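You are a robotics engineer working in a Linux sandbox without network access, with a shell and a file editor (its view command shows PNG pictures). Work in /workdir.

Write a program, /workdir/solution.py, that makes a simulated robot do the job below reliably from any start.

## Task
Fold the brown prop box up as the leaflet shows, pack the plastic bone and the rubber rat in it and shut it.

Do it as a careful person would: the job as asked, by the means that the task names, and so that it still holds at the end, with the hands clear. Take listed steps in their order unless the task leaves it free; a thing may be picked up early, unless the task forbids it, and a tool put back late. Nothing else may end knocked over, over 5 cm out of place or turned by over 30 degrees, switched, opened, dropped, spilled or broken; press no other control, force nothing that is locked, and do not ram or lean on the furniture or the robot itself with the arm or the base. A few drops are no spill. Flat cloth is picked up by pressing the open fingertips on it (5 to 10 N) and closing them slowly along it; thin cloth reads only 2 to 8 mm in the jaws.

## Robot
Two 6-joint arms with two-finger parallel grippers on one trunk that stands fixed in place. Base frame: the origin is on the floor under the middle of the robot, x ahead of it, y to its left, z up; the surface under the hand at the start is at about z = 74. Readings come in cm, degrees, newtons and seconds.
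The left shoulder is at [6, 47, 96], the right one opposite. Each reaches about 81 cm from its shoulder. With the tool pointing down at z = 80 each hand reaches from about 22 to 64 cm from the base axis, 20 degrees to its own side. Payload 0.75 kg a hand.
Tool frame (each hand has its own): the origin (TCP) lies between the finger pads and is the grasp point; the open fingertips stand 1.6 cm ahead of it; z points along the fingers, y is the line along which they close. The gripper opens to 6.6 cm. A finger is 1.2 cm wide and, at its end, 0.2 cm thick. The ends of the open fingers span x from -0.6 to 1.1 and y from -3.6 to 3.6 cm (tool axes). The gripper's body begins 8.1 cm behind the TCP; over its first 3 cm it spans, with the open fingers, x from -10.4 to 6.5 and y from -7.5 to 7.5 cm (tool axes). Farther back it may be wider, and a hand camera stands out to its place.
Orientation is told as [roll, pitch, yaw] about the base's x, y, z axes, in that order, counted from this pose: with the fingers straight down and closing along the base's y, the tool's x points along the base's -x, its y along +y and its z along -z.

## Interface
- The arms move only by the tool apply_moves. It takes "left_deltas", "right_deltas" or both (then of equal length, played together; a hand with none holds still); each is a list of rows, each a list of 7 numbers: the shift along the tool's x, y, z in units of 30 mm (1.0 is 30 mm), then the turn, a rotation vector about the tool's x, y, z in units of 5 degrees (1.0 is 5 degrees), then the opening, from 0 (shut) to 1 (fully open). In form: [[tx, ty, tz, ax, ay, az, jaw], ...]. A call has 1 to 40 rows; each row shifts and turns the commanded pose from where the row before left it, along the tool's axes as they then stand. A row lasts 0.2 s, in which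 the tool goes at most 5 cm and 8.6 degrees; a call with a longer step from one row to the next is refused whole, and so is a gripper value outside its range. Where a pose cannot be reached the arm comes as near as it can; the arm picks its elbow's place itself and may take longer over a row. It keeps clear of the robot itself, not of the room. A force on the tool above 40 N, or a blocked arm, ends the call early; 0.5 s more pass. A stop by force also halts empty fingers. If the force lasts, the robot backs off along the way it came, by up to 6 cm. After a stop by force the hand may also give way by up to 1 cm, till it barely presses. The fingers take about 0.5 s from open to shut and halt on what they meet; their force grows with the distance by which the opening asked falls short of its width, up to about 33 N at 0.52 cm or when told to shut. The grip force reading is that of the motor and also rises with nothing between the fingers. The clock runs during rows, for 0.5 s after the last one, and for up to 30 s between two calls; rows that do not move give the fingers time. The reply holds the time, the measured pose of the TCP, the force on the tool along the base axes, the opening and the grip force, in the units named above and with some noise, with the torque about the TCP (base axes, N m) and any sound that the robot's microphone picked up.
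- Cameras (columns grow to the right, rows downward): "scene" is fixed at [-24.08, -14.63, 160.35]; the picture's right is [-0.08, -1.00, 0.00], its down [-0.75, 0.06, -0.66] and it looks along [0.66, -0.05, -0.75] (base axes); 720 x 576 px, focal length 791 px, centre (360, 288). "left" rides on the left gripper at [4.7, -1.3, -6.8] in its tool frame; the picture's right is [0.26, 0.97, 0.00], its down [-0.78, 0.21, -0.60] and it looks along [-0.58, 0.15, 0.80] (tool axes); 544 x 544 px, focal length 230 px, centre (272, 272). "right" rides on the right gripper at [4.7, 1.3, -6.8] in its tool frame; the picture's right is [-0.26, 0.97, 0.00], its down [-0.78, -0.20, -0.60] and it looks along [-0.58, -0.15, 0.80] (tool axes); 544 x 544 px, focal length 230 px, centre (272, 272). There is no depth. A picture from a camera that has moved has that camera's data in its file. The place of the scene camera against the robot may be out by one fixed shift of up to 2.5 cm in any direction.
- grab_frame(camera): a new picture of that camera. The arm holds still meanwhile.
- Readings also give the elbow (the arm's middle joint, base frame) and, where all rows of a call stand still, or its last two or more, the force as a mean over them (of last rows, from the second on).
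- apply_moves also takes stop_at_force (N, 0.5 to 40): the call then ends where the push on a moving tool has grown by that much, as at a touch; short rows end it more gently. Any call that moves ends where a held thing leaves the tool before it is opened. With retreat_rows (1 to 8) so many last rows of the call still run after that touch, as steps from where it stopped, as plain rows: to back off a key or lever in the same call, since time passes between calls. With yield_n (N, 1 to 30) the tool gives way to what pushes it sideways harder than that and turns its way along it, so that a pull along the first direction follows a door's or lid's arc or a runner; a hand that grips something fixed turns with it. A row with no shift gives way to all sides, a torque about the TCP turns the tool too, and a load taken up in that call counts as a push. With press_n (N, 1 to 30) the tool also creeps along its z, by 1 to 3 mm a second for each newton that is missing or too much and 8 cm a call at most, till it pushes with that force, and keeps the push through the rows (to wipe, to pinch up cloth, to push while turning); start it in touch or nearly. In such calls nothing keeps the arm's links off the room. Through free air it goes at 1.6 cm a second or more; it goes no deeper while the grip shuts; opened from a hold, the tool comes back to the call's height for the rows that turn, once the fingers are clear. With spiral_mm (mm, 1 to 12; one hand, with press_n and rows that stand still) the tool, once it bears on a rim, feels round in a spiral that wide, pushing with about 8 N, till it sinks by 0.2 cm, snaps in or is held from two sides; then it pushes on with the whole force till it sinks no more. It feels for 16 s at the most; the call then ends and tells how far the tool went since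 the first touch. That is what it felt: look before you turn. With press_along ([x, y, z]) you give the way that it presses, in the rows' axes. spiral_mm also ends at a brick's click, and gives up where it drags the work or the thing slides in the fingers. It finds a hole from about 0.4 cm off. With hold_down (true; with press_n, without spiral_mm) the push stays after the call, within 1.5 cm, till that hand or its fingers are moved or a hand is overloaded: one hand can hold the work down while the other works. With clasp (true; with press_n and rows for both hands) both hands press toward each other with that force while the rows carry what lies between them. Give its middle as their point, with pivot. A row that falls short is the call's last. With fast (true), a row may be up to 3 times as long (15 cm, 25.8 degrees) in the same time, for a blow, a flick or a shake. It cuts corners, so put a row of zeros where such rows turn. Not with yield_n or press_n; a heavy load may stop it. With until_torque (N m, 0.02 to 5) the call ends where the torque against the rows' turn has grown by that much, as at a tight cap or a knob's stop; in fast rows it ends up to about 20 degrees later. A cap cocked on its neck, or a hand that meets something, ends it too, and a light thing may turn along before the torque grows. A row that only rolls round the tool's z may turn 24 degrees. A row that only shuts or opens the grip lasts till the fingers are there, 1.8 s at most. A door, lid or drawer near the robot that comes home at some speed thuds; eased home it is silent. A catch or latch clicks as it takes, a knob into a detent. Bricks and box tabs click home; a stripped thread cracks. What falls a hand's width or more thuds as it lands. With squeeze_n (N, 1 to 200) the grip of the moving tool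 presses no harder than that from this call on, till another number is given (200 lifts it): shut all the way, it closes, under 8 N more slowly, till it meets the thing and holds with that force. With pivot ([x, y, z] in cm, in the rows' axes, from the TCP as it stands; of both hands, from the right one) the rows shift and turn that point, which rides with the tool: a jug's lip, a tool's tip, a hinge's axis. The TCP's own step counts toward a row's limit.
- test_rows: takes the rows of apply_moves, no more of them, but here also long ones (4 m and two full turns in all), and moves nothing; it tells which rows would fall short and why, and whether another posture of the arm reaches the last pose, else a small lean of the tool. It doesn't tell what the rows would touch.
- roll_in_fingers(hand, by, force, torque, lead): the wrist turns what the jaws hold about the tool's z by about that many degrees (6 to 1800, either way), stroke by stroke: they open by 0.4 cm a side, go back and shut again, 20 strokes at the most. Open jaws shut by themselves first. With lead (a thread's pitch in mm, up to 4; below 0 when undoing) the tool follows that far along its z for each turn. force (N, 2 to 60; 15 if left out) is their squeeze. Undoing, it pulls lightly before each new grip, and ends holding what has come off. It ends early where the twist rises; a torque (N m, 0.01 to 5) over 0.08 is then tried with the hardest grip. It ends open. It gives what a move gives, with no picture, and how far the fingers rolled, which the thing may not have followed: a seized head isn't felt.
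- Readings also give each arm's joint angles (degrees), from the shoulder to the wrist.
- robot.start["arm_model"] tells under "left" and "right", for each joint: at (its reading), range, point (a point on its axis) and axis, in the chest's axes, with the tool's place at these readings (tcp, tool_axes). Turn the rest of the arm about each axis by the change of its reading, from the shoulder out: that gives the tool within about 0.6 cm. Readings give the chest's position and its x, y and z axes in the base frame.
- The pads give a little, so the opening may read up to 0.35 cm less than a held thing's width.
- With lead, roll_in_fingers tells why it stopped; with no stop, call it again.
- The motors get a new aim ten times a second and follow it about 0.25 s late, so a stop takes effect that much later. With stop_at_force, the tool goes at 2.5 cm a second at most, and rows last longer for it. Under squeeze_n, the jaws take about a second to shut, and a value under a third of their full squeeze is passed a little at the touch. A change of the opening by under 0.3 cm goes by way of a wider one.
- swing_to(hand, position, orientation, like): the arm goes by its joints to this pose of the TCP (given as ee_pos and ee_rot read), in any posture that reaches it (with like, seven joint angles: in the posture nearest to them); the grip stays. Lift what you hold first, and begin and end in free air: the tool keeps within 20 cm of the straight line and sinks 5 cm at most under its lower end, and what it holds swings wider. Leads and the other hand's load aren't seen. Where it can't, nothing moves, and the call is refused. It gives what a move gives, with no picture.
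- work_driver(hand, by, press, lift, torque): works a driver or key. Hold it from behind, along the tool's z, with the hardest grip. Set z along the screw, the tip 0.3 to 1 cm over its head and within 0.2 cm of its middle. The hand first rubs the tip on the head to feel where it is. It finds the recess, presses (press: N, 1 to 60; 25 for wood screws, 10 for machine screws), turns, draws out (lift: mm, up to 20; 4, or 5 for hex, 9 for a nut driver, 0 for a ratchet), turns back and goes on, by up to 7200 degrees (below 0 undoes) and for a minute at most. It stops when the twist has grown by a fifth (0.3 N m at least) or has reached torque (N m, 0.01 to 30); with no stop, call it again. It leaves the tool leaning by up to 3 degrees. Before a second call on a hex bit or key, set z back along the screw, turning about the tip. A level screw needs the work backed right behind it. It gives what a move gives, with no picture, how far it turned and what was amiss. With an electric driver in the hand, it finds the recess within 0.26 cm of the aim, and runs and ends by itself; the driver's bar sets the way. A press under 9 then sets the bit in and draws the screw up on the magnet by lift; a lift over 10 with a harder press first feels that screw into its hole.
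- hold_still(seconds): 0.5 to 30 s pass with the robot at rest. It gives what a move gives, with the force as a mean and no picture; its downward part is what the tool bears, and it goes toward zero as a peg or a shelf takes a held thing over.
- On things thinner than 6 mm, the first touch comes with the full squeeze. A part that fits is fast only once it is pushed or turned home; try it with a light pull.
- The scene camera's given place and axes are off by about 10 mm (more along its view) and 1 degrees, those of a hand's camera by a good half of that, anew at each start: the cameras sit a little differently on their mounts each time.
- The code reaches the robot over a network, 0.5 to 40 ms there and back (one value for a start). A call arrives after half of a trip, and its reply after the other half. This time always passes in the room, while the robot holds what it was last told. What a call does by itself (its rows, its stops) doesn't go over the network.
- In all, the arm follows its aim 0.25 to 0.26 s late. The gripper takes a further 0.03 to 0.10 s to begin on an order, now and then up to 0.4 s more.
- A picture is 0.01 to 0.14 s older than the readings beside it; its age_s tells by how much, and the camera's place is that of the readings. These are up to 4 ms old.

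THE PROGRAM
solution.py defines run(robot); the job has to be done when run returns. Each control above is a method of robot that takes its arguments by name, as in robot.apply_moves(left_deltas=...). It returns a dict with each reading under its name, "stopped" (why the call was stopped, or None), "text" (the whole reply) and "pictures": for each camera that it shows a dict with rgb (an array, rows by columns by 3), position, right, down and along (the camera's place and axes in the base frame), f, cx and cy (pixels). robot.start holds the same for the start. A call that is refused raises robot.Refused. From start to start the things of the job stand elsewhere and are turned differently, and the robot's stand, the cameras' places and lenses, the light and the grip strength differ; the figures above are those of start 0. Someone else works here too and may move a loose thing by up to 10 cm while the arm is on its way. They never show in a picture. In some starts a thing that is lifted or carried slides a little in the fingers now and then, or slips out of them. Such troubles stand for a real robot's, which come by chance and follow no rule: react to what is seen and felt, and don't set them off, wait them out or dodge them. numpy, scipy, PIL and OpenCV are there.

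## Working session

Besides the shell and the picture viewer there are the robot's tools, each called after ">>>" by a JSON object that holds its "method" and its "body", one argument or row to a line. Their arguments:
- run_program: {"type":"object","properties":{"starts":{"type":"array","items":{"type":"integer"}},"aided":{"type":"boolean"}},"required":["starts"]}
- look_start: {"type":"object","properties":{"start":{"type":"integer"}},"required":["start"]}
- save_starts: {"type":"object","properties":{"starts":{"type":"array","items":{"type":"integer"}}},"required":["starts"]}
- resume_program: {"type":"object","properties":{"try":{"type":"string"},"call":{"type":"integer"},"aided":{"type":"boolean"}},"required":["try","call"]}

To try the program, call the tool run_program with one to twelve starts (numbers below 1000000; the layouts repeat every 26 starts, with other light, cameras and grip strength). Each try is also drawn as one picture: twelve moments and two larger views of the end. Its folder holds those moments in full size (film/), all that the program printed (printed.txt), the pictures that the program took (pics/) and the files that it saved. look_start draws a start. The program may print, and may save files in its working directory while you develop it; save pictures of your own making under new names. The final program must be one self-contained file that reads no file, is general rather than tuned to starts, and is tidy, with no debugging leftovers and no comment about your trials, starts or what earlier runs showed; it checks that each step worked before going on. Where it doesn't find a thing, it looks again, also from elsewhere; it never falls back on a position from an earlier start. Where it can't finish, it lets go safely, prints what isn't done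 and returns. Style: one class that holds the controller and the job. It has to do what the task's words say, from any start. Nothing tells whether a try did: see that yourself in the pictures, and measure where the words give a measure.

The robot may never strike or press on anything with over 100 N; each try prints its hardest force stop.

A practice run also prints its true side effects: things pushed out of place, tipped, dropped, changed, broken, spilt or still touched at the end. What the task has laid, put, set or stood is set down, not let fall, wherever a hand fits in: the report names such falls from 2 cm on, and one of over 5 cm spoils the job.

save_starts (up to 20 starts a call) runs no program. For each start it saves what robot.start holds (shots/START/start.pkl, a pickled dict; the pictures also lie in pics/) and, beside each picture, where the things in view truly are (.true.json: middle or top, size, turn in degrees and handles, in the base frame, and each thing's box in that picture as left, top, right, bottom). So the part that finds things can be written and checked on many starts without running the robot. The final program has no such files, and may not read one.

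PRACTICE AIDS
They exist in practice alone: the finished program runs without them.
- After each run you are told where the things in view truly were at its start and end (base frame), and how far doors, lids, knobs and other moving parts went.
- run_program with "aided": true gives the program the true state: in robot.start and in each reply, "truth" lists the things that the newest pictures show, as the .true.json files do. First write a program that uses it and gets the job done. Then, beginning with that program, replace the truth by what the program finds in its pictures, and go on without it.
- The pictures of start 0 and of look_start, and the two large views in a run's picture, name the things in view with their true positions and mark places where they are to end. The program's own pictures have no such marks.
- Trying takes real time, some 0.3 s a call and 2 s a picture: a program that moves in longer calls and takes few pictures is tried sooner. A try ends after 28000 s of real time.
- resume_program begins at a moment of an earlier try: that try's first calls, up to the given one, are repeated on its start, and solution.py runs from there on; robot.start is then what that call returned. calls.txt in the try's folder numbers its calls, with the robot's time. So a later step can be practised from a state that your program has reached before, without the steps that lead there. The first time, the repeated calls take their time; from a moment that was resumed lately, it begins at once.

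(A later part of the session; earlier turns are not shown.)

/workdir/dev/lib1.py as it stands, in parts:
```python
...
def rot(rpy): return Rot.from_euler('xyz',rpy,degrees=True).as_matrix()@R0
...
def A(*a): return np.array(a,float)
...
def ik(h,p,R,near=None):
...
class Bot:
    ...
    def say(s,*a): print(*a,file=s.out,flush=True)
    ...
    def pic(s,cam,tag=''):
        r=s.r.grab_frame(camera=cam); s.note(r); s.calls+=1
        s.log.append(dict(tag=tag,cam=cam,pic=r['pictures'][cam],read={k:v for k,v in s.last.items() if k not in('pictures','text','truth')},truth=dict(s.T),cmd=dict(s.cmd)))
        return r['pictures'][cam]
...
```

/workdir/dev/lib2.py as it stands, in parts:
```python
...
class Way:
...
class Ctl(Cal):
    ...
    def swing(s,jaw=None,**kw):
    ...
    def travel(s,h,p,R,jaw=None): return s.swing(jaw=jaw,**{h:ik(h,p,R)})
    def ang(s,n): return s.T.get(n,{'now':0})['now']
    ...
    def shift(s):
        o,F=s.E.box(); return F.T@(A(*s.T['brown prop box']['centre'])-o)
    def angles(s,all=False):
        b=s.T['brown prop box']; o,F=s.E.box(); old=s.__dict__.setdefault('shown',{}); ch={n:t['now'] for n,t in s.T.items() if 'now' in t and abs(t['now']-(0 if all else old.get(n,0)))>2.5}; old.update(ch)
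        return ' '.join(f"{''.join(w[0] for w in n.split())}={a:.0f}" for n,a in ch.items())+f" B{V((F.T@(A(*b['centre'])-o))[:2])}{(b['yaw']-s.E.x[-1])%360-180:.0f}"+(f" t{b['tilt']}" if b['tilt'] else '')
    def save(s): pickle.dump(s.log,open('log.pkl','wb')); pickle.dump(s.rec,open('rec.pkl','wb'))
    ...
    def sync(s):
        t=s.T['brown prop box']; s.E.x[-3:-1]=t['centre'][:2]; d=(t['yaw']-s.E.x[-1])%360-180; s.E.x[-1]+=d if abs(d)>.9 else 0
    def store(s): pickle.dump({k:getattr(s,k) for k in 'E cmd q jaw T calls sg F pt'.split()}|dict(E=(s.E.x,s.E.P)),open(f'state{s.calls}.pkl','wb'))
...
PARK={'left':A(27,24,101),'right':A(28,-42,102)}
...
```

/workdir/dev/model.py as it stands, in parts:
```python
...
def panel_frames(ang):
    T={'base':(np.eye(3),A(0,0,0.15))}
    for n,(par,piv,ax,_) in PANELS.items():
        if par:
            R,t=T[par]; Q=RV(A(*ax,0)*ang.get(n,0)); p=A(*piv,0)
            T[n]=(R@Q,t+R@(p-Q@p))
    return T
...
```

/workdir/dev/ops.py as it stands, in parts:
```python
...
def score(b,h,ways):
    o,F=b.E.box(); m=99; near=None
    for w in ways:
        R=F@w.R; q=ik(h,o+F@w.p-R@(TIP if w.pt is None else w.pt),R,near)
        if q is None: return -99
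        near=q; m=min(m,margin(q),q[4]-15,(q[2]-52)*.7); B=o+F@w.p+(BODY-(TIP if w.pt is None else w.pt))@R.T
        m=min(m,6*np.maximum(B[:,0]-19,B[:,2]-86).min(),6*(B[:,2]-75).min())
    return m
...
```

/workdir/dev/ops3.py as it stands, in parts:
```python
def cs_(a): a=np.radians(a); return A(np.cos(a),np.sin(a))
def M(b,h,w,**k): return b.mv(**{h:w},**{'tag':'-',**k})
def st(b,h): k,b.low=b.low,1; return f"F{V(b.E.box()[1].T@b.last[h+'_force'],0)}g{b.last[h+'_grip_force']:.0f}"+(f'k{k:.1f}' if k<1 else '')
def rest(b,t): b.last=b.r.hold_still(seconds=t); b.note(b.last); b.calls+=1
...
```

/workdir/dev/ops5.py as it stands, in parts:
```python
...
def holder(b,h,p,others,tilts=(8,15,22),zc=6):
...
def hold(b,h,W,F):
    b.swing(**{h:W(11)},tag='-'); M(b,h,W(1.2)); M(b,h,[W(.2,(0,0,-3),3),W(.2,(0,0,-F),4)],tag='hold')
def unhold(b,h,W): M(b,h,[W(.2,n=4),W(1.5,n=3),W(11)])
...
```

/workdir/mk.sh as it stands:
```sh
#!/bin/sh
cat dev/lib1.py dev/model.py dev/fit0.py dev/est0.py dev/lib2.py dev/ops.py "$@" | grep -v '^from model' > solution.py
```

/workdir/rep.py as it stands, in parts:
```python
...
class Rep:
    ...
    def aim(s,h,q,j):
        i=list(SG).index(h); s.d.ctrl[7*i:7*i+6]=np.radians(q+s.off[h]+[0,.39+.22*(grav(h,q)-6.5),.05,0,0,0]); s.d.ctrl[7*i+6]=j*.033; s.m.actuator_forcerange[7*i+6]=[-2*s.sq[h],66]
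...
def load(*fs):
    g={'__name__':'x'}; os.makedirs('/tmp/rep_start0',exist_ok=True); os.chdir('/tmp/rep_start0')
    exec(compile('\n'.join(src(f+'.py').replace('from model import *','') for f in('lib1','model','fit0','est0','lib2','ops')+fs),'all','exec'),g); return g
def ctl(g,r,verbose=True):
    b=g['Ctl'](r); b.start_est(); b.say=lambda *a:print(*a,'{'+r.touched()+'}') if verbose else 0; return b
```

View /workdir/v/leaf.png

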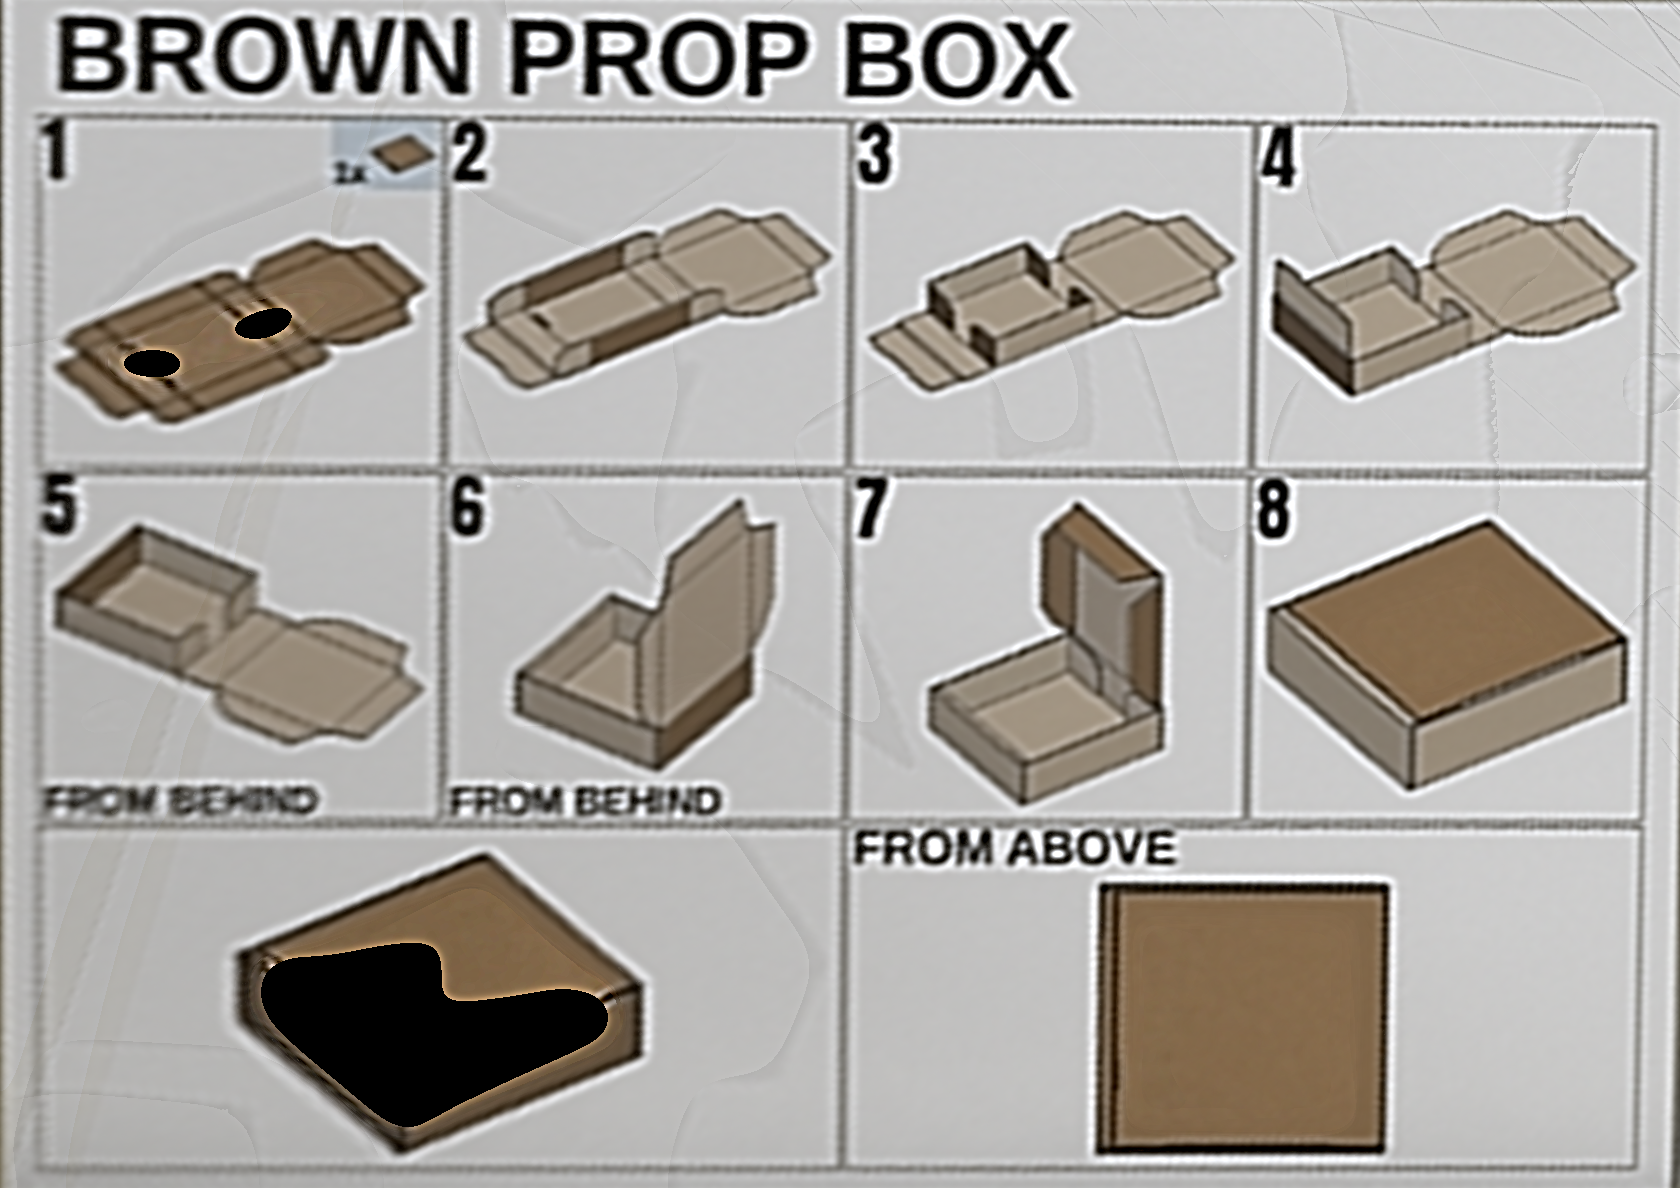

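View /workdir/v/maps.png

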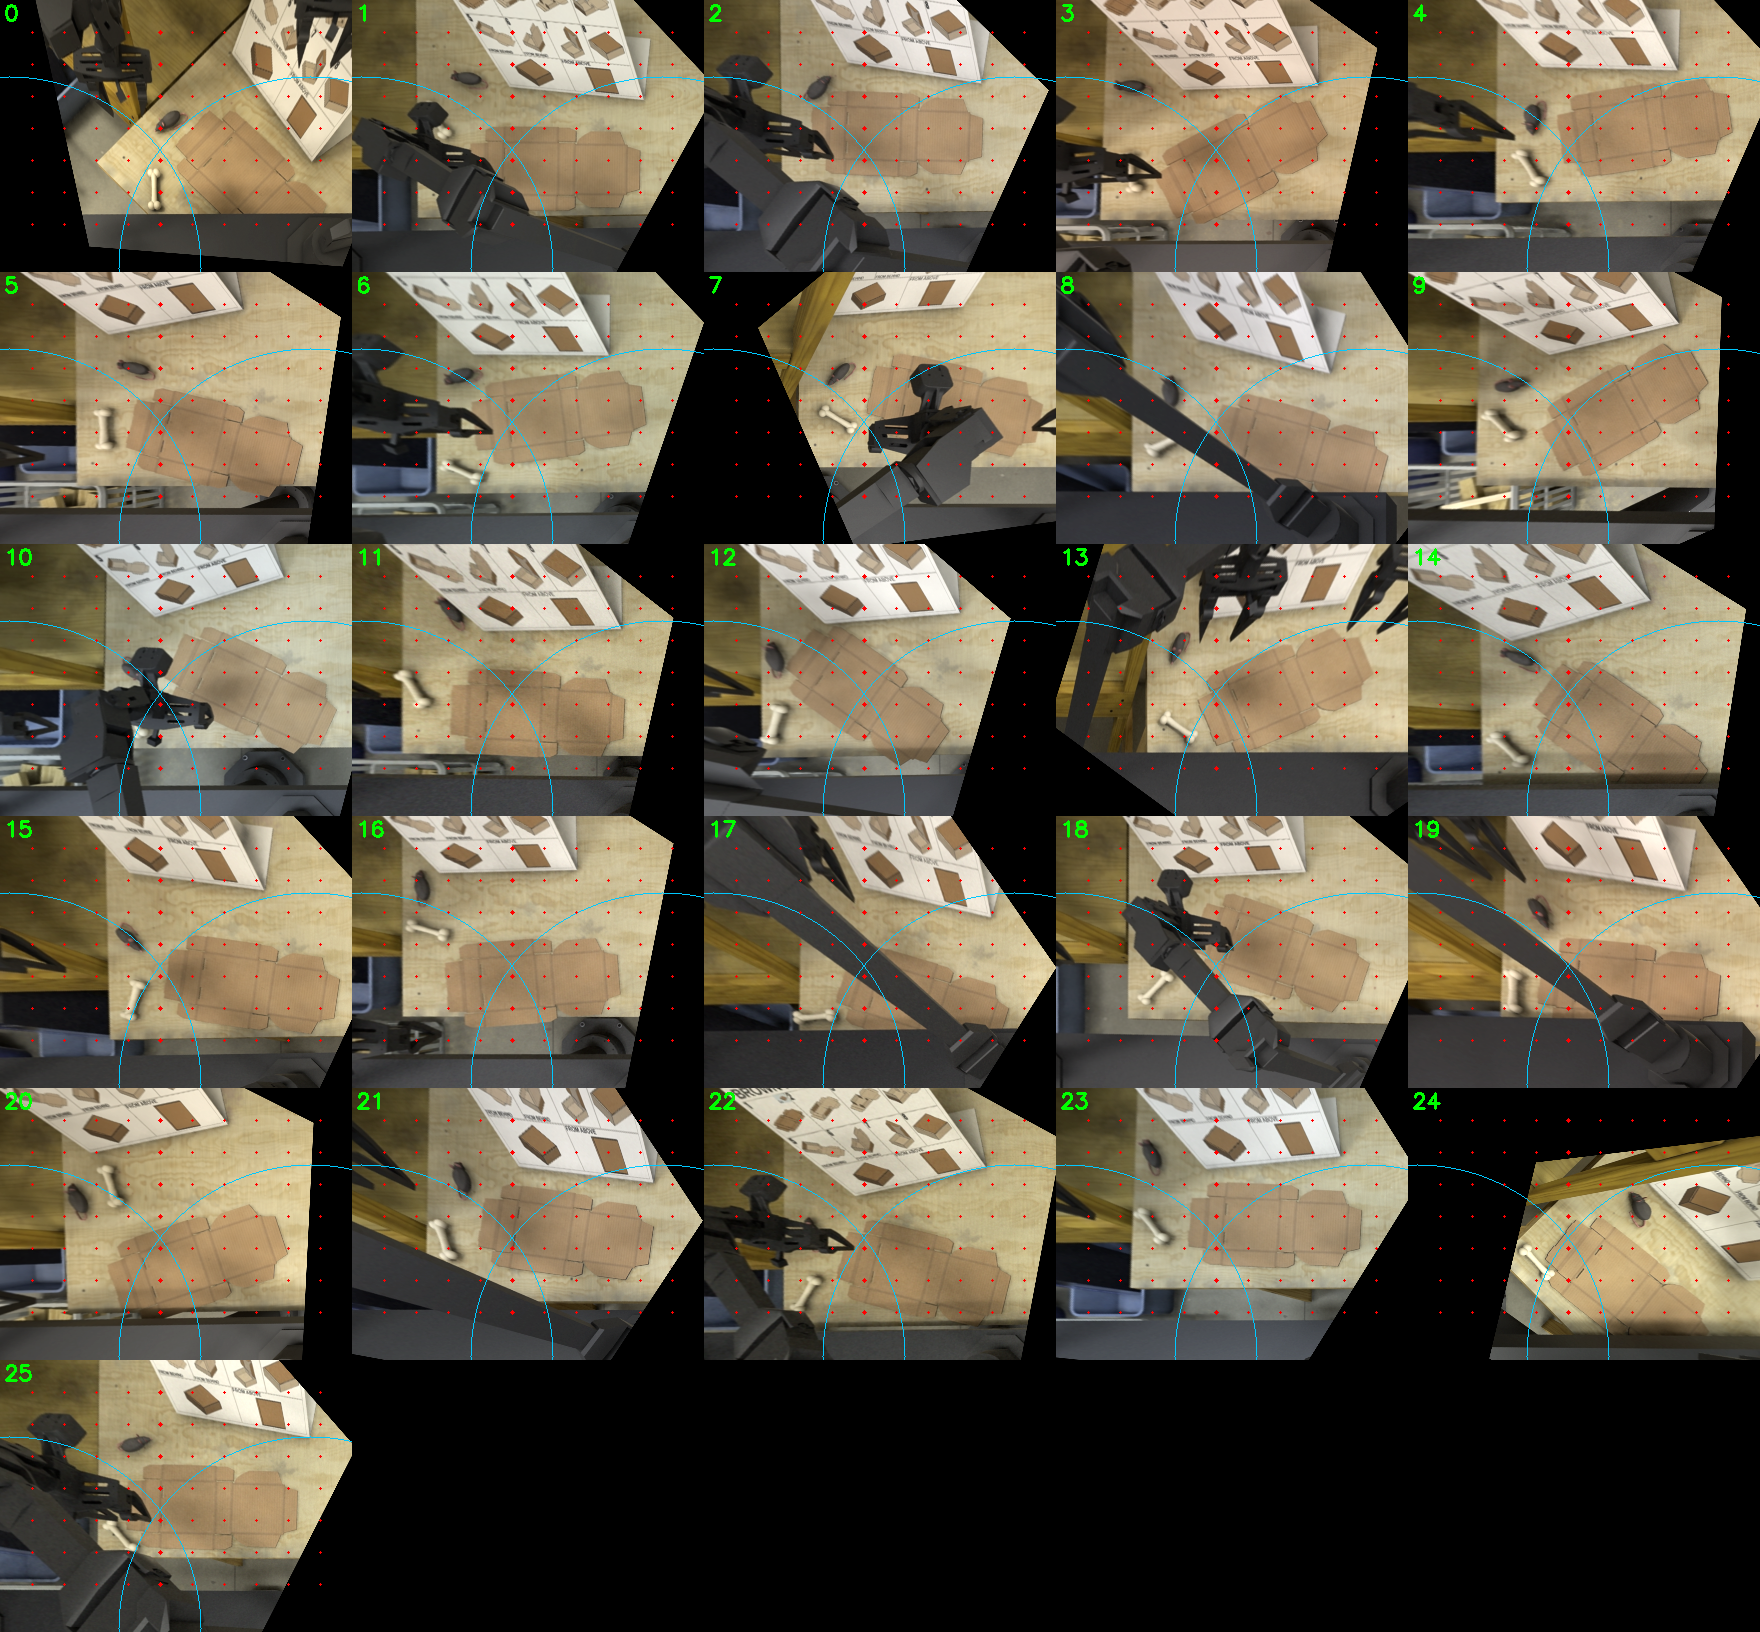

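```bash
cd /workdir; cat > dev/ops9.py <<'EOF'
def roll(b,FH=25,ph=46,X0=0):
    b.sync(); h='left'; t0=b.ang('roll')
    def mk(fl,lam):
        def way(y,z,phi,w=6.59,cmd=None,F=(0,0),n=None):
            c=A(0,-cs_(phi)[0],cs_(phi)[1]); up=A(0,cs_(phi)[1],cs_(phi)[0]); up=up*cs_(lam)[0]-A(cs_(lam)[1],0,0)
            return Way(A(X0,y,z)+c*w/2,aim(-up,c*fl),F=(0,*F),jaw=np.clip((w if cmd is None else cmd)/6.59,0,1),pt=A(.25,0,1.65),n=n)
        return way
    KEY=lambda w:[w(18,6,ph),w(15,.3,ph),w(12,2.5,ph),w(8.8,3.5,ph),w(8.8,3.6,15,4),w(8.8,2,10,2)]
    sc,w=max([(min(8,score(b,h,KEY(w)))-lam*.1,w) for lam in(0,6) for w in[mk(-1,lam)]],key=lambda x:x[0])
    W=holder(b,'right',(0,-4,0),KEY(w),tilts=(15,22,28),zc=7.5); hold(b,'right',W,FH); b.sync()
    def go(ws,tag,**k):
        for i in range(3):
            r=M(b,h,ws(),tag=tag,**{'learn':0,**k})
            if not r['stopped']: return
            M(b,'right',[W(.2,(0,0,-3),2),W(.2,(0,0,-FH),4)])
    def on(f,n=2):
        H=A(8.67,.15)+.15*cs_(f-90); p=H+5.6*cs_(f)-np.interp(f,[8,30,90-ph],[.9,1.1,1.4])*cs_(90-ph) if f<90-ph else H+np.interp(f,[90-ph,90],[4.2,3.5])*cs_(f)
        return w(p[0]+b.shift()[1],max(p[1],.2),ph,F=3*cs_(f+90)+[-2*(f<30),0],n=n)
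    b.swing(left=w(18,9,ph),tag=f'roll {sc:.0f}'); b.pic(h); b.sync()
    M(b,h,[w(17.5,5,ph),w(16,1,ph)]); go(lambda:[w(15.3,.2,ph,F=(0,-1.5),n=3),w(14.3,.2,ph,F=(-1,-1.5),n=3),w(13.5,.2,ph,F=(-3,0),n=3)],'plough')
    for fs in((10,18),(26,34),(44,54),(64,72),(80,88)): go(lambda:[on(f) for f in fs],f'f{fs[-1]}')
    rest(b,5); b.pic('scene'); b.store(); d=b.shift()
    def vee(t,phi,l=3.4,sq=0,dy=0,F=3,n=2):
        wt=np.interp(t,[90,155,180],[8,15,65]); T=panel_frames({'front wall':90,'wall top':wt,'inner wall':t-wt})['inner wall']; q=(T[0]@[0,14.24+l,-.15]+T[1])[1:]
        ww=min(6.59,(8.82-q[0])/cs_(phi)[0]); z=min(3.7,q[1]-ww*cs_(phi)[1])
        return w(8.85+d[1]+dy,z,phi,ww,ww-sq,F=(-F,0),n=n)
    go(lambda:w(8.85+d[1],3.6,ph,5,F=(-3,0)),'close',squeeze_n=33)
    for t,p in((t0,32),(105,22),(120,18),(135,18),(150,18),(160,18)): go(lambda:vee(t,p),f'vee{t:.0f}')
    b.store(); unhold(b,'right',W); b.swing(right=ik('right',PARK['right'],rot([0,0,0])),tag='free')
    M(b,h,[vee(t,p,sq=s,dy=dy,F=0) for t,p,s,dy in((160,12,0,2),(162,6,.1,4),(164,0,.1,6))],tag='vee164',learn=0)
    for t,s in((170,.2),(175,.4),(180,.6),(180,1)): M(b,h,vee(t,0,sq=s,dy=6,F=0,n=3),tag=f'vee{t}',learn=0); b.say(st(b,h),b.ang('wall top'),b.ang('inner wall'),b.ang('front wall'))
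    rest(b,6); b.store()
    y=14.82+d[1]; M(b,h,[w(y,2.2,0,1,0,n=3),w(y+1.5,2.2,0,4,n=4),w(y+1.5,9,0,4)],tag='open'); b.pic('left'); b.say(b.angles(True))
EOF
cat > r3.py <<'EOF'
from rep import *
g=load('ops3','ops4','ops5','ops6','ops7','ops9')
r=Rep((37,-7,10),{'side':81,'ear':78,'wall top':6,'inner wall':86},err=1); b=ctl(g,r); b.cap=43; b.store=lambda:0
g['roll'](b)
EOF
python3 r3.py | cut -c1-200; cat dev/e20.py
```

```text
holder 2.0 {}
#3 hold r (-0.1,-3.9,0.3) e(-0.1,0.1,0.1) F(-7,-6,39) w-0.0 | ls=81 rs=81 lfe=78 rfe=78 lbe=78 rbe=78 wt=6 iw=86 B(0.0,0.0)-0  {rFmax:40 rF1/b:13 rF-1/b:14}
#4 roll 7 l (-0.1,15.7,11.4) e(-0.1,-0.1,0.0) F(-1,3,14) w6.6 |  B(0.0,0.0)0  {rF1/b:13 rF-1/b:14}
#7 plough l (0.2,11.7,2.6) e(0.2,0.5,0.0) F(-14,30,24) w6.6 |  B(0.1,-0.1)-0  {rF1/b:15 rF-1/b:17 lFmax:42 lF1/t:21 lF1/iw:4 lF1/wt:10}
#8 f18 l (0.4,11.5,3.0) e(0.4,0.6,-0.4) F(-1,10,-14) w6.7 | fw=5 B(0.2,-0.2)-1  {lF1/t:7 lF1/wt:10 lF1/iw:2 rF1/b:15 rF-1/b:17}
#9 f34 l (1.0,11.0,4.2) e(1.0,1.0,-0.5) F(0,12,-13) w6.7 | fw=16 wt=9 B(0.4,-0.5)-2  {lF1/wt:12 lF1/iw:4 rF1/b:16 rF-1/b:18}
#10 f54 l (2.0,9.9,5.1) e(2.0,1.6,-0.6) F(-10,35,17) w6.7 | fw=27 wt=13 B(0.9,-1.2)-4  {lF1/wt:23 lF1/iw:7 rF1/b:22 rF-1/b:26 lFmax:42}
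#11 f72 l (2.7,8.9,6.2) e(2.7,2.4,0.1) F(-1,3,7) w6.6 | fw=39 wt=8 B(1.2,-1.6)-6 F stop row 1 {lF1/wt:41 lF1/iw:7 rF1/b:25 rF-1/b:29 lFmax:51}
#13 f72 l (2.6,6.0,8.0) e(2.6,0.1,1.9) F(-6,25,21) w6.6 | lfe=85 rfe=85 fw=73 B(1.2,-2.0)-6  {lF1/wt:38 lF1/iw:4 rF1/b:18 rF-1/b:22 rFmax:42 lFmax:42}
#14 f88 l (0.7,4.8,6.2) e(0.7,0.1,0.2) F(-10,24,13) w6.6 | lfe=89 rfe=89 fw=88 B(1.2,-2.0)-6  {lF1/wt:12 rF1/b:15 rF-1/b:18 lfe/fw:1 rfe/fw:1 lF1/fw:6}
#17 close l (0.6,5.2,5.6) e(0.6,0.1,0.2) F(0,6,14) w5.0 |  B(1.2,-2.0)-6  {lF1/fw:6 rF1/b:13 rF-1/b:16 lfe/fw:1 rfe/fw:1}
#18 vee92 l (0.6,5.1,4.8) e(0.6,0.1,0.2) F(-10,27,11) w4.3 |  B(1.1,-2.0)-6  {lF1/fw:7 rF1/b:12 rF-1/b:16 lfe/wt:1 rfe/wt:1}
#19 vee105 l (0.6,5.2,4.3) e(0.6,0.1,0.1) F(-10,29,9) w3.9 | wt=12 iw=92 B(1.1,-2.0)-6  {lF1/fw:5 rF1/b:13 rF-1/b:16 lF-1/iw:2 lfe/wt:1 rfe/wt:1}
#20 vee120 l (0.5,5.2,4.1) e(0.5,0.0,0.5) F(-12,33,13) w3.5 | lfe=92 rfe=92 fw=91 wt=15 iw=96 B(1.1,-2.1)-6  {lF1/fw:9 lF-1/iw:3 rF1/b:12 rF-1/b:15 lfe/wt:1 rfe/wt:1 lfe/iw:2 rfe/iw:2}
#21 vee135 l (0.6,5.4,3.8) e(0.6,0.0,0.8) F(-1,8,18) w3.1 | wt=20 iw=102 B(1.1,-2.1)-6  {lF1/fw:18 lF-1/iw:8 rF1/b:12 rF-1/b:15 lfe/wt:5 lfe/iw:10 rfe/wt:5 rfe/iw:10 lfe/fw:1 rfe/fw:1}
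#22 vee150 l (0.7,5.7,3.4) e(0.7,-0.1,0.9) F(6,-4,13) w2.5 | ls=84 rs=84 wt=24 iw=114 B(1.1,-2.1)-6  {lF1/fw:28 lF-1/iw:16 rF1/b:13 rF-1/b:16 lfe/fw:1 lfe/wt:22 lfe/iw:30 rfe/fw:1 rfe/wt:22 rfe/iw:30}
#23 vee160 l (0.7,5.9,3.2) e(0.7,-0.1,1.0) F(11,-16,-1) w2.0 | wt=28 iw=121 B(1.1,-2.1)-6  {lF1/fw:21 lF-1/iw:14 rF1/b:14 rF-1/b:17 lfe/wt:15 lfe/iw:19 rfe/wt:15 rfe/iw:19 lfe/fw:1 rfe/fw:1}
#25 free r (-14.2,-33.2,26.1) e(0.0,-0.1,-0.2) F(23,2,2) w0.0 | wt=38 iw=111 B(1.0,-2.7)-1  {lF1/fw:15 lF-1/iw:9 rF1/b:13 rF-1/b:17 lfe/fw:2 lfe/wt:8 lfe/iw:8 rfe/fw:2 rfe/wt:8 rfe/iw:8 rFmax:40}
#26 vee164 l (-0.1,11.2,3.3) e(-0.1,-0.8,0.9) F(-12,25,13) w1.6 | ls=87 rs=87 wt=42 iw=117 B(1.0,3.1)-1  {lF1/fw:7 lF-1/iw:8 lfe/fw:2 lfe/wt:5 lfe/iw:6 rfe/fw:2 rfe/wt:5 rfe/iw:6}
#27 vee170 l (-0.1,11.4,3.0) e(-0.1,-0.8,0.8) F(-2,0,16) w1.3 | iw=123 B(1.1,3.2)-1  {lF1/fw:11 lF-1/iw:10 lfe/fw:2 lfe/wt:9 lfe/iw:12 rfe/fw:2 rfe/wt:9 rfe/iw:12}
F(-2,0,16)g8 44.4 123.4 90.1 {}
#28 vee175 l (0.0,11.7,2.7) e(0.0,-0.5,0.7) F(-1,2,8) w0.9 | ls=90 rs=90 wt=89 iw=92 B(1.1,3.4)-1 sound: click {lF1/fw:11 lF-1/iw:11 lfe/fw:3 lfe/wt:10 lfe/iw:12 rfe/fw:3 rfe/wt:9 rfe/iw:12}
F(-1,2,8)g10 89.4 91.7 89.3 {}
#29 vee180 l (0.0,11.8,2.7) e(0.0,-0.6,0.8) F(11,-26,-4) w0.9 |  B(1.1,3.4)-1  {lF1/fw:33 lF-1/iw:34 lfe/fw:1 lfe/wt:8 lfe/iw:9 rfe/fw:1 rfe/wt:8 rfe/iw:9}
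F(11,-26,-4)g33 89.3 91.8 89.2 {}
#30 vee180 l (0.0,11.8,2.7) e(0.0,-0.6,0.7) F(11,-25,-4) w0.9 |  B(1.1,3.4)-1  {lF1/fw:33 lF-1/iw:34 lfe/fw:1 lfe/wt:8 lfe/iw:9 rfe/fw:1 rfe/wt:8 rfe/iw:9}
F(11,-25,-4)g33 89.1 91.9 89.2 {}
#32 open l (-0.1,12.1,9.2) e(-0.1,-0.2,0.2) F(2,-4,-9) w4.0 |  B(1.1,3.7)-1  {lF1/fw:33 lF-1/iw:33 lfe/fw:1 lfe/wt:7 lfe/iw:9 rfe/fw:1 rfe/wt:7 rfe/iw:9}
ls=90 rs=90 lfe=90 rfe=90 lbe=78 rbe=78 fw=89 wt=87 iw=90 B(1.1,3.7)-1 {}
def run(robot):
    b=Ctl(robot); b.load('/workdir/runs/025_start15/state222.pkl'); b.say('BEGIN'); b.cap=40; h='right'
    try:
        place(b,41,-25)
        for lam,X,sq,F in((0,0,9,18),(12,0,9,18),(12,0,14,22),(12,4.5,11,20)):
            f=best_flap(b,'right',(X,13.9),(0,1),(1,0),4.92+.28*(X>0),(0,),(lam,)); over(f,-1); ui=-.7; w0=f.L-ui; p0=-2.3
            seat(f,ui,0,6.59,F,p0); out=f'lam{lam} X{X} sq{sq} {st(b,h)}'
            M(b,h,[f.way(ui,.2,p0,w0,w0,F,n=3),f.way(ui,.2,p0,w0,w0-1.2,F,n=1),f.way(ui,.2,p0,w0,w0-1.2,F,n=5)],squeeze_n=sq,step=9); out+=f' w{b.wd(h)-w0:.2f} {st(b,h)}'; b.pic(h)
            for phi in(0,2,4,7,11,16):
                M(b,h,f.way(ui,.2,phi,w0,w0-1.2,F,n=2)); R=b.E.box()[1].T@b.true(h)[1]; out+=f" {phi}/{np.degrees(np.arcsin(abs(R[2,1]))):.1f}:{b.ang('wall top'):.1f}+{b.ang('inner wall'):.1f} w{b.wd(h)-w0:.2f}g{b.last['right_grip_force']:.0f}"
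            M(b,h,[f.way(ui,.2,16,6.59,F=F/2,n=4),f.way(ui,1.2,8,6.59,n=3),f.way(ui,6,0,6.59)],learn=0); b.say(out,b.angles())
    except RuntimeError as e: b.say(e)
    b.save()
```

```bash
cd /workdir; python3 - <<'EOF'
s=open('dev/ops9.py').read()
a=s.index("    def on(f,n=2):"); c=s.index("    rest(b,5); b.pic('scene')")
s=s[:a]+'''    def on(f,a=3.5,n=2):
        p=A(8.67,.15)+.15*cs_(f-90)+a*cs_(f); return w(p[0]+b.shift()[1],p[1],ph,F=3*cs_(f+90),n=n)
    def arc(f,k=1,out=0,hh=2.2):
        p=A(8.67,.15)+5.57*cs_(f)+hh*cs_(f+t0+6)+(.15+out)*cs_(f+t0-84); return w(p[0]+b.shift()[1],p[1]+.1,ph,F=k*(2*cs_(f+90)-4.5*cs_(f)),n=2)
    b.swing(left=w(18,9,ph),tag=f'roll {sc:.0f}'); b.pic(h); b.sync()
    M(b,h,[w(17.5,5,ph),arc(0,0,1.5)]); go(lambda:[arc(0,0,.4),arc(0),arc(5)],'touch')
    for fs in((12,20),(30,40),(50,60),(68,74)): go(lambda:[arc(f) for f in fs],f'a{fs[-1]}')
    rest(b,4); M(b,h,[arc(60,.5),arc(45,0),arc(38,0,1),w(15.5,5.5,ph),w(15,2,ph)],tag='back',learn=0)
    for fs in((45,55),(64,72),(80,88)): go(lambda:[on(f) for f in fs],f'f{fs[-1]}')
'''+s[c:]
open('dev/ops9.py','w').write(s)
EOF
python3 r3.py | cut -c1-200 | head -20
```

```text
holder 2.0 {}
#3 hold r (-0.1,-3.9,0.3) e(-0.1,0.1,0.1) F(-7,-6,39) w-0.0 | ls=81 rs=81 lfe=78 rfe=78 lbe=78 rbe=78 wt=6 iw=86 B(0.0,0.0)-0  {rFmax:40 rF1/b:13 rF-1/b:14}
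#4 roll 7 l (-0.1,15.7,11.4) e(-0.1,-0.1,0.0) F(-1,3,14) w6.6 |  B(0.0,0.0)0  {rF1/b:13 rF-1/b:14}
#7 touch l (-0.1,11.2,5.7) e(-0.1,-0.4,0.4) F(2,1,-15) w6.6 | fw=6 wt=11 iw=91 B(0.0,0.0)0  {rF1/b:13 rF-1/b:14 lF1/iw:2}
#8 a20 l (-0.3,10.4,6.7) e(-0.3,-0.3,0.2) F(2,1,-14) w6.6 | fw=9 wt=14 B(0.0,0.0)0  {lF1/iw:2 rF1/b:13 rF-1/b:14}
#9 a40 l (-0.6,8.7,7.9) e(-0.6,-0.4,0.2) F(-10,18,12) w6.6 | fw=0 wt=6 iw=86 B(0.0,0.0)0  {lF1/iw:2 rF1/b:16 rF-1/b:17}
#10 a60 l (-0.5,7.0,8.2) e(-0.5,-0.2,-0.2) F(-10,19,11) w6.6 |  B(0.0,0.0)0  {rF1/b:14 rF-1/b:15}
#11 a74 l (-0.5,5.7,8.0) e(-0.5,0.0,-0.5) F(-10,20,11) w6.6 |  B(0.0,0.0)0  {rF1/b:13 rF-1/b:14}
#13 back l (0.0,12.7,4.3) e(0.0,0.0,0.0) F(-9,13,15) w6.6 |  B(0.0,0.0)0  {rF1/b:13 rF-1/b:14}
#14 f55 l (0.4,8.4,5.8) e(0.4,-0.1,0.5) F(1,4,-10) w6.6 | fw=7 wt=30 iw=112 B(0.0,0.0)-0  {rF1/b:13 rF-1/b:14 lF1/iw:10}
#15 f72 l (-0.3,7.2,6.2) e(-0.3,-0.4,0.4) F(-11,18,12) w6.6 | fw=0 wt=14 iw=86 B(0.0,0.0)-0  {lF1/iw:4 rF1/b:17 rF-1/b:18}
#16 f88 l (-0.3,6.3,6.3) e(-0.3,-0.3,0.3) F(-10,19,12) w6.6 |  B(0.0,0.0)0  {rF1/b:16 rF-1/b:17}
#19 close l (-0.3,6.8,5.6) e(-0.3,-0.3,0.2) F(-1,1,13) w5.0 |  B(0.0,0.0)0  {rF1/b:14 rF-1/b:15}
#20 vee92 l (-0.3,6.6,4.9) e(-0.3,-0.4,0.3) F(-11,20,10) w4.3 |  B(0.0,0.0)0  {rF1/b:14 rF-1/b:15}
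#21 vee105 l (-0.4,6.5,4.5) e(-0.4,-0.5,0.2) F(-11,23,9) w3.9 |  B(0.0,0.0)0  {rF1/b:14 rF-1/b:15}
#22 vee120 l (-0.3,6.7,3.8) e(-0.3,-0.5,0.2) F(-11,25,8) w3.5 |  B(0.0,0.0)0  {rF1/b:14 rF-1/b:15}
#23 vee135 l (-0.3,7.0,3.1) e(-0.3,-0.4,0.2) F(-2,2,11) w3.0 |  B(0.0,0.0)0  {rF1/b:14 rF-1/b:15}
#24 vee150 l (-0.2,7.3,2.7) e(-0.2,-0.4,0.2) F(-1,2,11) w2.3 |  B(0.0,0.0)0  {rF1/b:14 rF-1/b:15}
#25 vee160 l (-0.2,7.5,2.4) e(-0.2,-0.4,0.2) F(0,-2,8) w1.8 |  B(0.0,0.0)0  {rF1/b:14 rF-1/b:15}
#27 free r (-14.2,-33.2,26.1) e(0.0,-0.1,-0.2) F(23,2,2) w0.0 |  B(0.0,0.0)0  {rF1/b:14 rF-1/b:15 rFmax:39}
```

```bash
cd /workdir; sed -i 's/def arc(f,k=1,out=0,hh=2.2)/def arc(f,k=1,out=0,hh=-.2)/; s/return w(p\[0\]+b.shift()\[1\],p\[1\]+.1,ph,F=k\*(2\*cs_(f+90)-4.5\*cs_(f)),n=2)/return w(p[0]+b.shift()[1],max(p[1],.2),ph,F=k*(min(2.5,f*.2-.5)*cs_(f+90)-7*cs_(f)),n=2)/' dev/ops9.py; python3 r3.py | cut -c1-200 | head -20
```

```text
holder 2.0 {}
#3 hold r (-0.1,-3.9,0.3) e(-0.1,0.1,0.1) F(-7,-6,39) w-0.0 | ls=81 rs=81 lfe=78 rfe=78 lbe=78 rbe=78 wt=6 iw=86 B(0.0,0.0)-0  {rFmax:40 rF1/b:13 rF-1/b:14}
#4 roll 7 l (-0.1,15.7,11.4) e(-0.1,-0.1,0.0) F(-1,3,14) w6.6 |  B(0.0,0.0)0  {rF1/b:13 rF-1/b:14}
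#7 touch l (-0.3,12.0,2.9) e(-0.3,-0.2,0.0) F(7,-5,-16) w6.6 |  B(0.0,0.0)0  {rF1/b:13 rF-1/b:14 lF1/t:14 lF1/iw:9}
#8 a20 l (-0.3,11.7,4.2) e(-0.3,-0.1,-0.1) F(0,5,-15) w6.6 | fw=13 wt=10 B(0.0,0.0)0  {lF1/iw:6 rF1/b:13 rF-1/b:14}
#9 a40 l (-0.4,10.7,5.8) e(-0.4,-0.2,-0.3) F(1,2,-14) w6.6 | wt=14 iw=94 B(0.0,0.0)0  {lF1/iw:5 rF1/b:16 rF-1/b:17}
#10 a60 l (-0.4,9.4,6.8) e(-0.4,0.1,-0.6) F(2,2,-13) w6.6 | wt=19 iw=98 B(0.0,0.0)0  {lF1/iw:3 rF1/b:14 rF-1/b:15}
#11 a74 l (-0.3,8.3,7.2) e(-0.3,0.2,-0.8) F(-10,21,13) w6.6 | wt=23 iw=100 B(0.0,-0.1)0  {lF1/iw:3 rF1/b:14 rF-1/b:15}
#13 back l (0.0,12.7,4.3) e(0.0,0.0,-0.1) F(-9,13,15) w6.6 | fw=3 wt=12 iw=86 B(0.0,-0.1)0  {lF1/iw:3 rF1/b:18 rF-1/b:19}
#14 f55 l (0.4,8.3,5.9) e(0.4,-0.1,0.6) F(1,4,-10) w6.6 | fw=9 wt=33 iw=109 B(0.0,-0.1)-0  {rF1/b:25 rF-1/b:27 lF1/iw:10}
#15 f72 l (0.2,7.3,6.3) e(0.2,-0.2,0.5) F(-10,21,14) w6.6 | wt=36 B(0.0,-0.1)0  {lF1/iw:4 rF1/b:15 rF-1/b:16}
#16 f88 l (-0.4,6.2,6.2) e(-0.4,-0.3,0.2) F(-10,19,12) w6.6 | fw=3 wt=18 iw=86 B(0.0,-0.1)0  {lF1/iw:3 rF1/b:21 rF-1/b:22}
#19 close l (-0.3,6.7,5.6) e(-0.3,-0.3,0.2) F(-1,1,13) w5.0 |  B(0.0,-0.1)0  {rF1/b:14 rF-1/b:15}
#20 vee92 l (-0.4,6.5,4.8) e(-0.4,-0.4,0.2) F(-11,20,10) w4.3 |  B(0.0,-0.1)0  {rF1/b:14 rF-1/b:15}
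#21 vee105 l (-0.4,6.4,4.4) e(-0.4,-0.5,0.2) F(-11,23,9) w3.9 |  B(0.0,-0.1)0  {rF1/b:14 rF-1/b:15}
#22 vee120 l (-0.4,6.6,3.7) e(-0.4,-0.5,0.1) F(-11,25,8) w3.5 |  B(0.0,-0.1)0  {rF1/b:14 rF-1/b:15}
#23 vee135 l (-0.3,6.9,3.1) e(-0.3,-0.4,0.1) F(-2,2,11) w3.0 |  B(0.0,-0.1)0  {rF1/b:14 rF-1/b:15}
#24 vee150 l (-0.3,7.2,2.6) e(-0.3,-0.4,0.2) F(-1,2,11) w2.3 |  B(0.0,-0.1)0  {rF1/b:14 rF-1/b:15}
#25 vee160 l (-0.3,7.4,2.4) e(-0.3,-0.4,0.2) F(1,-2,8) w1.8 |  B(0.0,-0.1)0  {rF1/b:14 rF-1/b:15}
#27 free r (-14.2,-33.2,26.1) e(0.0,-0.1,-0.2) F(23,2,2) w0.0 |  B(0.0,-0.1)0  {rF1/b:14 rF-1/b:15 rFmax:38}
```

```bash
cd /workdir; python3 - <<'EOF'
s=open('dev/ops9.py').read()
a=s.index("    def on(f,a=3.5,n=2):"); c=s.index("    rest(b,5); b.pic('scene')")
s=s[:a]+'''    def on(f,n=2):
        H=A(8.67,.15)+.15*cs_(f-90); p=H+5.6*cs_(f)-1.4*cs_(90-ph) if f<90-ph else H+np.interp(f,[90-ph,90],[4.2,3.5])*cs_(f)
        return w(p[0]+b.shift()[1],max(p[1],.3),ph,F=3*cs_(f+90),n=n)
    def pin(f,phi,ww,dz=0,k=0,n=2):
        p=A(8.67,.15)+5.6*cs_(f)+(1.8+dz)*cs_(90-phi)+ww/2*cs_(-phi); return w(p[0]+b.shift()[1],p[1],phi,ww,F=k*cs_(f+90),n=n)
    b.swing(left=pin(0,10,3.5,8),tag=f'roll {sc:.0f}'); b.pic(h); b.sync()
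    M(b,h,[pin(0,10,3.5,4),pin(0,10,3.5),pin(0,10,0,n=5),pin(0,10,0,n=3)],squeeze_n=25,tag='pinch')
    go(lambda:[pin(f,np.interp(f,[0,30],[10,0]),0,k=min(6,f/3)) for f in(10,20,30,40)],'lift'); rest(b,3)
    M(b,h,[pin(25,0,0),pin(25,0,3.5,n=4),pin(25,0,3.5,5),w(17.5,7,ph),w(17,1,ph)],tag='back',learn=0); f0=b.ang('front wall')
    for fs in((f0,f0+8,f0+16),(48,56),(64,72),(80,88)): go(lambda:[on(f) for f in fs],f'f{fs[-1]}')
'''+s[c:]
s=s.replace("KEY=lambda w:[w(18,6,ph),w(15,.3,ph)","KEY=lambda w:[w(13,4,0,0),w(18,6,ph),w(15,.3,ph)")
open('dev/ops9.py','w').write(s)
EOF
python3 r3.py | cut -c1-200
```

```text
holder 2.0 {}
#3 hold r (-0.1,-3.9,0.3) e(-0.1,0.1,0.1) F(-7,-6,39) w-0.0 | ls=81 rs=81 lfe=78 rfe=78 lbe=78 rbe=78 wt=6 iw=86 B(0.0,0.0)-0  {rFmax:40 rF1/b:13 rF-1/b:14}
#4 roll 7 l (-0.2,15.9,9.7) e(-0.2,-0.1,-0.1) F(-11,18,6) w3.5 |  B(0.0,0.0)-0  {rF1/b:13 rF-1/b:14}
#6 pinch l (0.1,14.5,1.9) e(0.1,-0.1,0.0) F(-9,15,10) w0.2 | wt=1 iw=81 B(0.0,0.0)-0  {rF1/b:13 rF-1/b:14 lF-1/iw:17 lF1/iw:18}
#7 lift l (0.1,13.0,5.5) e(0.1,0.0,-0.1) F(-12,27,1) w0.2 | fw=39 wt=-7 iw=61 B(0.0,0.0)-0  {lF1/iw:18 lF-1/iw:18 rF1/b:17 rF-1/b:18}
#9 back l (0.1,14.8,3.4) e(0.1,0.1,0.1) F(-9,12,16) w6.6 | fw=21 wt=6 iw=86 B(0.0,0.0)0  {lF1/iw:18 lF-1/iw:16 rF1/b:14 rF-1/b:15}
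#10 f37.0 l (0.0,9.9,4.9) e(0.0,0.0,0.1) F(1,1,-16) w6.6 | fw=35 B(0.0,0.0)0  {rF1/b:13 rF-1/b:14 lF-1/iw:2 lF1/wt:2 lF1/fw:1}
#11 f56 l (0.1,8.9,5.7) e(0.1,0.2,-0.1) F(-11,21,11) w6.6 | fw=52 B(0.0,0.0)-0  {lF1/fw:4 lF1/wt:1 rF1/b:14 rF-1/b:15}
#12 f72 l (0.2,7.8,6.1) e(0.2,0.2,0.0) F(-11,23,12) w6.6 | lfe=84 rfe=84 fw=68 B(0.0,0.0)-0  {lF1/fw:5 rF1/b:14 rF-1/b:15}
#13 f88 l (0.2,6.7,6.2) e(0.2,0.1,0.2) F(-11,24,14) w6.6 | lfe=88 rfe=88 fw=84 B(0.0,-0.1)-0  {lF1/fw:5 rF1/b:14 rF-1/b:15}
#16 close l (0.3,7.2,5.5) e(0.3,0.2,0.1) F(-1,6,14) w5.0 |  B(0.0,-0.1)-0  {lF1/fw:6 rF1/b:15 rF-1/b:16 lfe/fw:1 rfe/fw:1}
#17 vee92 l (0.3,7.1,4.7) e(0.3,0.2,0.1) F(-11,25,11) w4.3 |  B(0.0,-0.1)-0  {lF1/fw:5 rF1/b:15 rF-1/b:16}
#18 vee105 l (0.3,7.1,4.3) e(0.3,0.1,0.0) F(-10,25,8) w3.9 | wt=14 iw=94 B(0.0,-0.1)-0  {lF1/fw:4 lF-1/iw:2 rF1/b:15 rF-1/b:16 lfe/fw:1 rfe/fw:1 lfe/iw:1 rfe/iw:1}
#19 vee120 l (0.3,7.0,4.1) e(0.3,0.0,0.5) F(-11,28,12) w3.5 | fw=89 iw=96 B(0.0,-0.2)-0  {lF1/fw:6 lF-1/iw:3 rF1/b:15 rF-1/b:16 lfe/fw:1 lfe/iw:2 rfe/fw:1 rfe/iw:2 lfe/wt:1 rfe/wt:1}
#20 vee135 l (0.4,7.2,3.8) e(0.4,-0.1,0.9) F(-2,7,18) w3.1 | wt=20 iw=102 B(0.0,-0.2)-0  {lF1/fw:13 lF-1/iw:6 rF1/b:15 rF-1/b:16 lfe/wt:3 rfe/wt:3 lfe/iw:5 rfe/iw:5}
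#21 vee150 l (0.4,7.5,3.4) e(0.4,-0.2,1.0) F(0,4,19) w2.4 | ls=84 rs=84 wt=24 iw=113 B(0.1,-0.2)-0  {lF1/fw:24 lF-1/iw:14 rF1/b:14 rF-1/b:15 lfe/wt:17 lfe/iw:24 rfe/wt:17 rfe/iw:24}
#22 vee160 l (0.4,7.7,3.2) e(0.4,-0.2,1.0) F(2,0,16) w2.0 | wt=29 iw=120 B(0.1,-0.2)-0  {lF1/fw:26 lF-1/iw:15 rF1/b:14 rF-1/b:16 lfe/fw:1 lfe/wt:20 lfe/iw:25 rfe/fw:1 rfe/wt:20 rfe/iw:25}
#24 free r (-14.2,-33.2,26.1) e(0.0,-0.1,-0.2) F(23,2,2) w0.0 | ls=87 rs=87 wt=39 iw=113 B(-0.1,-0.5)-0  {lF1/fw:16 lF-1/iw:10 rF1/b:15 rF-1/b:16 lfe/fw:2 lfe/wt:9 lfe/iw:10 rfe/fw:2 rfe/wt:9 rfe/iw:1
#25 vee164 l (0.1,13.4,3.2) e(0.1,-0.6,0.8) F(-11,23,13) w1.6 | wt=43 iw=118 B(-0.4,5.3)-1  {lF1/fw:8 lF-1/iw:8 lfe/fw:2 lfe/wt:4 lfe/iw:6 rfe/fw:2 rfe/wt:4 rfe/iw:6}
#26 vee170 l (0.1,13.5,3.0) e(0.1,-0.5,0.8) F(-2,1,16) w1.3 | iw=124 B(-0.3,5.4)-1  {lF1/fw:11 lF-1/iw:10 lfe/fw:2 lfe/wt:8 lfe/iw:11 rfe/fw:2 rfe/wt:8 rfe/iw:11}
F(-2,1,16)g7 44.7 123.6 90.2 {}
#27 vee175 l (0.1,13.9,2.5) e(0.1,-0.3,0.5) F(-1,0,14) w0.9 | ls=90 rs=90 wt=89 iw=92 B(-0.3,5.5)-1 sound: click {lF1/fw:10 lF-1/iw:10 lfe/fw:4 lfe/wt:11 lfe/iw:12 rfe/fw:4 rfe/wt:11 rfe/iw:12}
F(-1,0,14)g10 89.2 91.6 89.5 {}
#28 vee180 l (0.1,13.9,2.5) e(0.1,-0.4,0.5) F(8,-19,3) w0.9 |  B(-0.3,5.5)-1  {lF1/fw:33 lF-1/iw:33 lfe/fw:1 lfe/wt:10 lfe/iw:9 rfe/fw:1 rfe/wt:10 rfe/iw:9}
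F(8,-19,3)g33 90.0 91.1 89.7 {}
#29 vee180 l (0.1,13.9,2.4) e(0.1,-0.4,0.5) F(7,-16,3) w0.8 |  B(-0.3,5.5)-1  {lF1/fw:33 lF-1/iw:34 lfe/fw:1 lfe/wt:10 lfe/iw:10 rfe/fw:1 rfe/wt:10 rfe/iw:10}
F(7,-16,3)g33 89.7 91.4 89.8 {}
#31 open l (0.1,14.2,9.2) e(0.1,0.0,0.2) F(2,-4,-10) w4.0 |  B(-0.4,5.9)-1  {lF1/fw:33 lF-1/iw:33 lfe/fw:2 lfe/wt:9 lfe/iw:10 rfe/fw:2 rfe/wt:9 rfe/iw:10}
ls=90 rs=90 lfe=90 rfe=90 lbe=78 rbe=78 fw=89 wt=87 iw=90 B(-0.4,5.9)-1 {}
```

```bash
cd /workdir; cat > dev/e21.py <<'EOF'
def run(robot):
    b=Ctl(robot); b.load('/workdir/runs/027_start15/state285.pkl'); b.say('BEGIN'); b.cap=43
    try:
        roll(b)
    except RuntimeError as e: b.say(e)
    b.travel('right',PARK['right'],rot([0,0,0])); b.travel('left',PARK['left'],rot([0,0,-90])); b.pic('scene'); b.store(); b.save()
EOF
./mk.sh dev/ops3.py dev/ops4.py dev/ops5.py dev/ops6.py dev/ops7.py dev/ops9.py dev/e21.py
```

```text
(no output)
```

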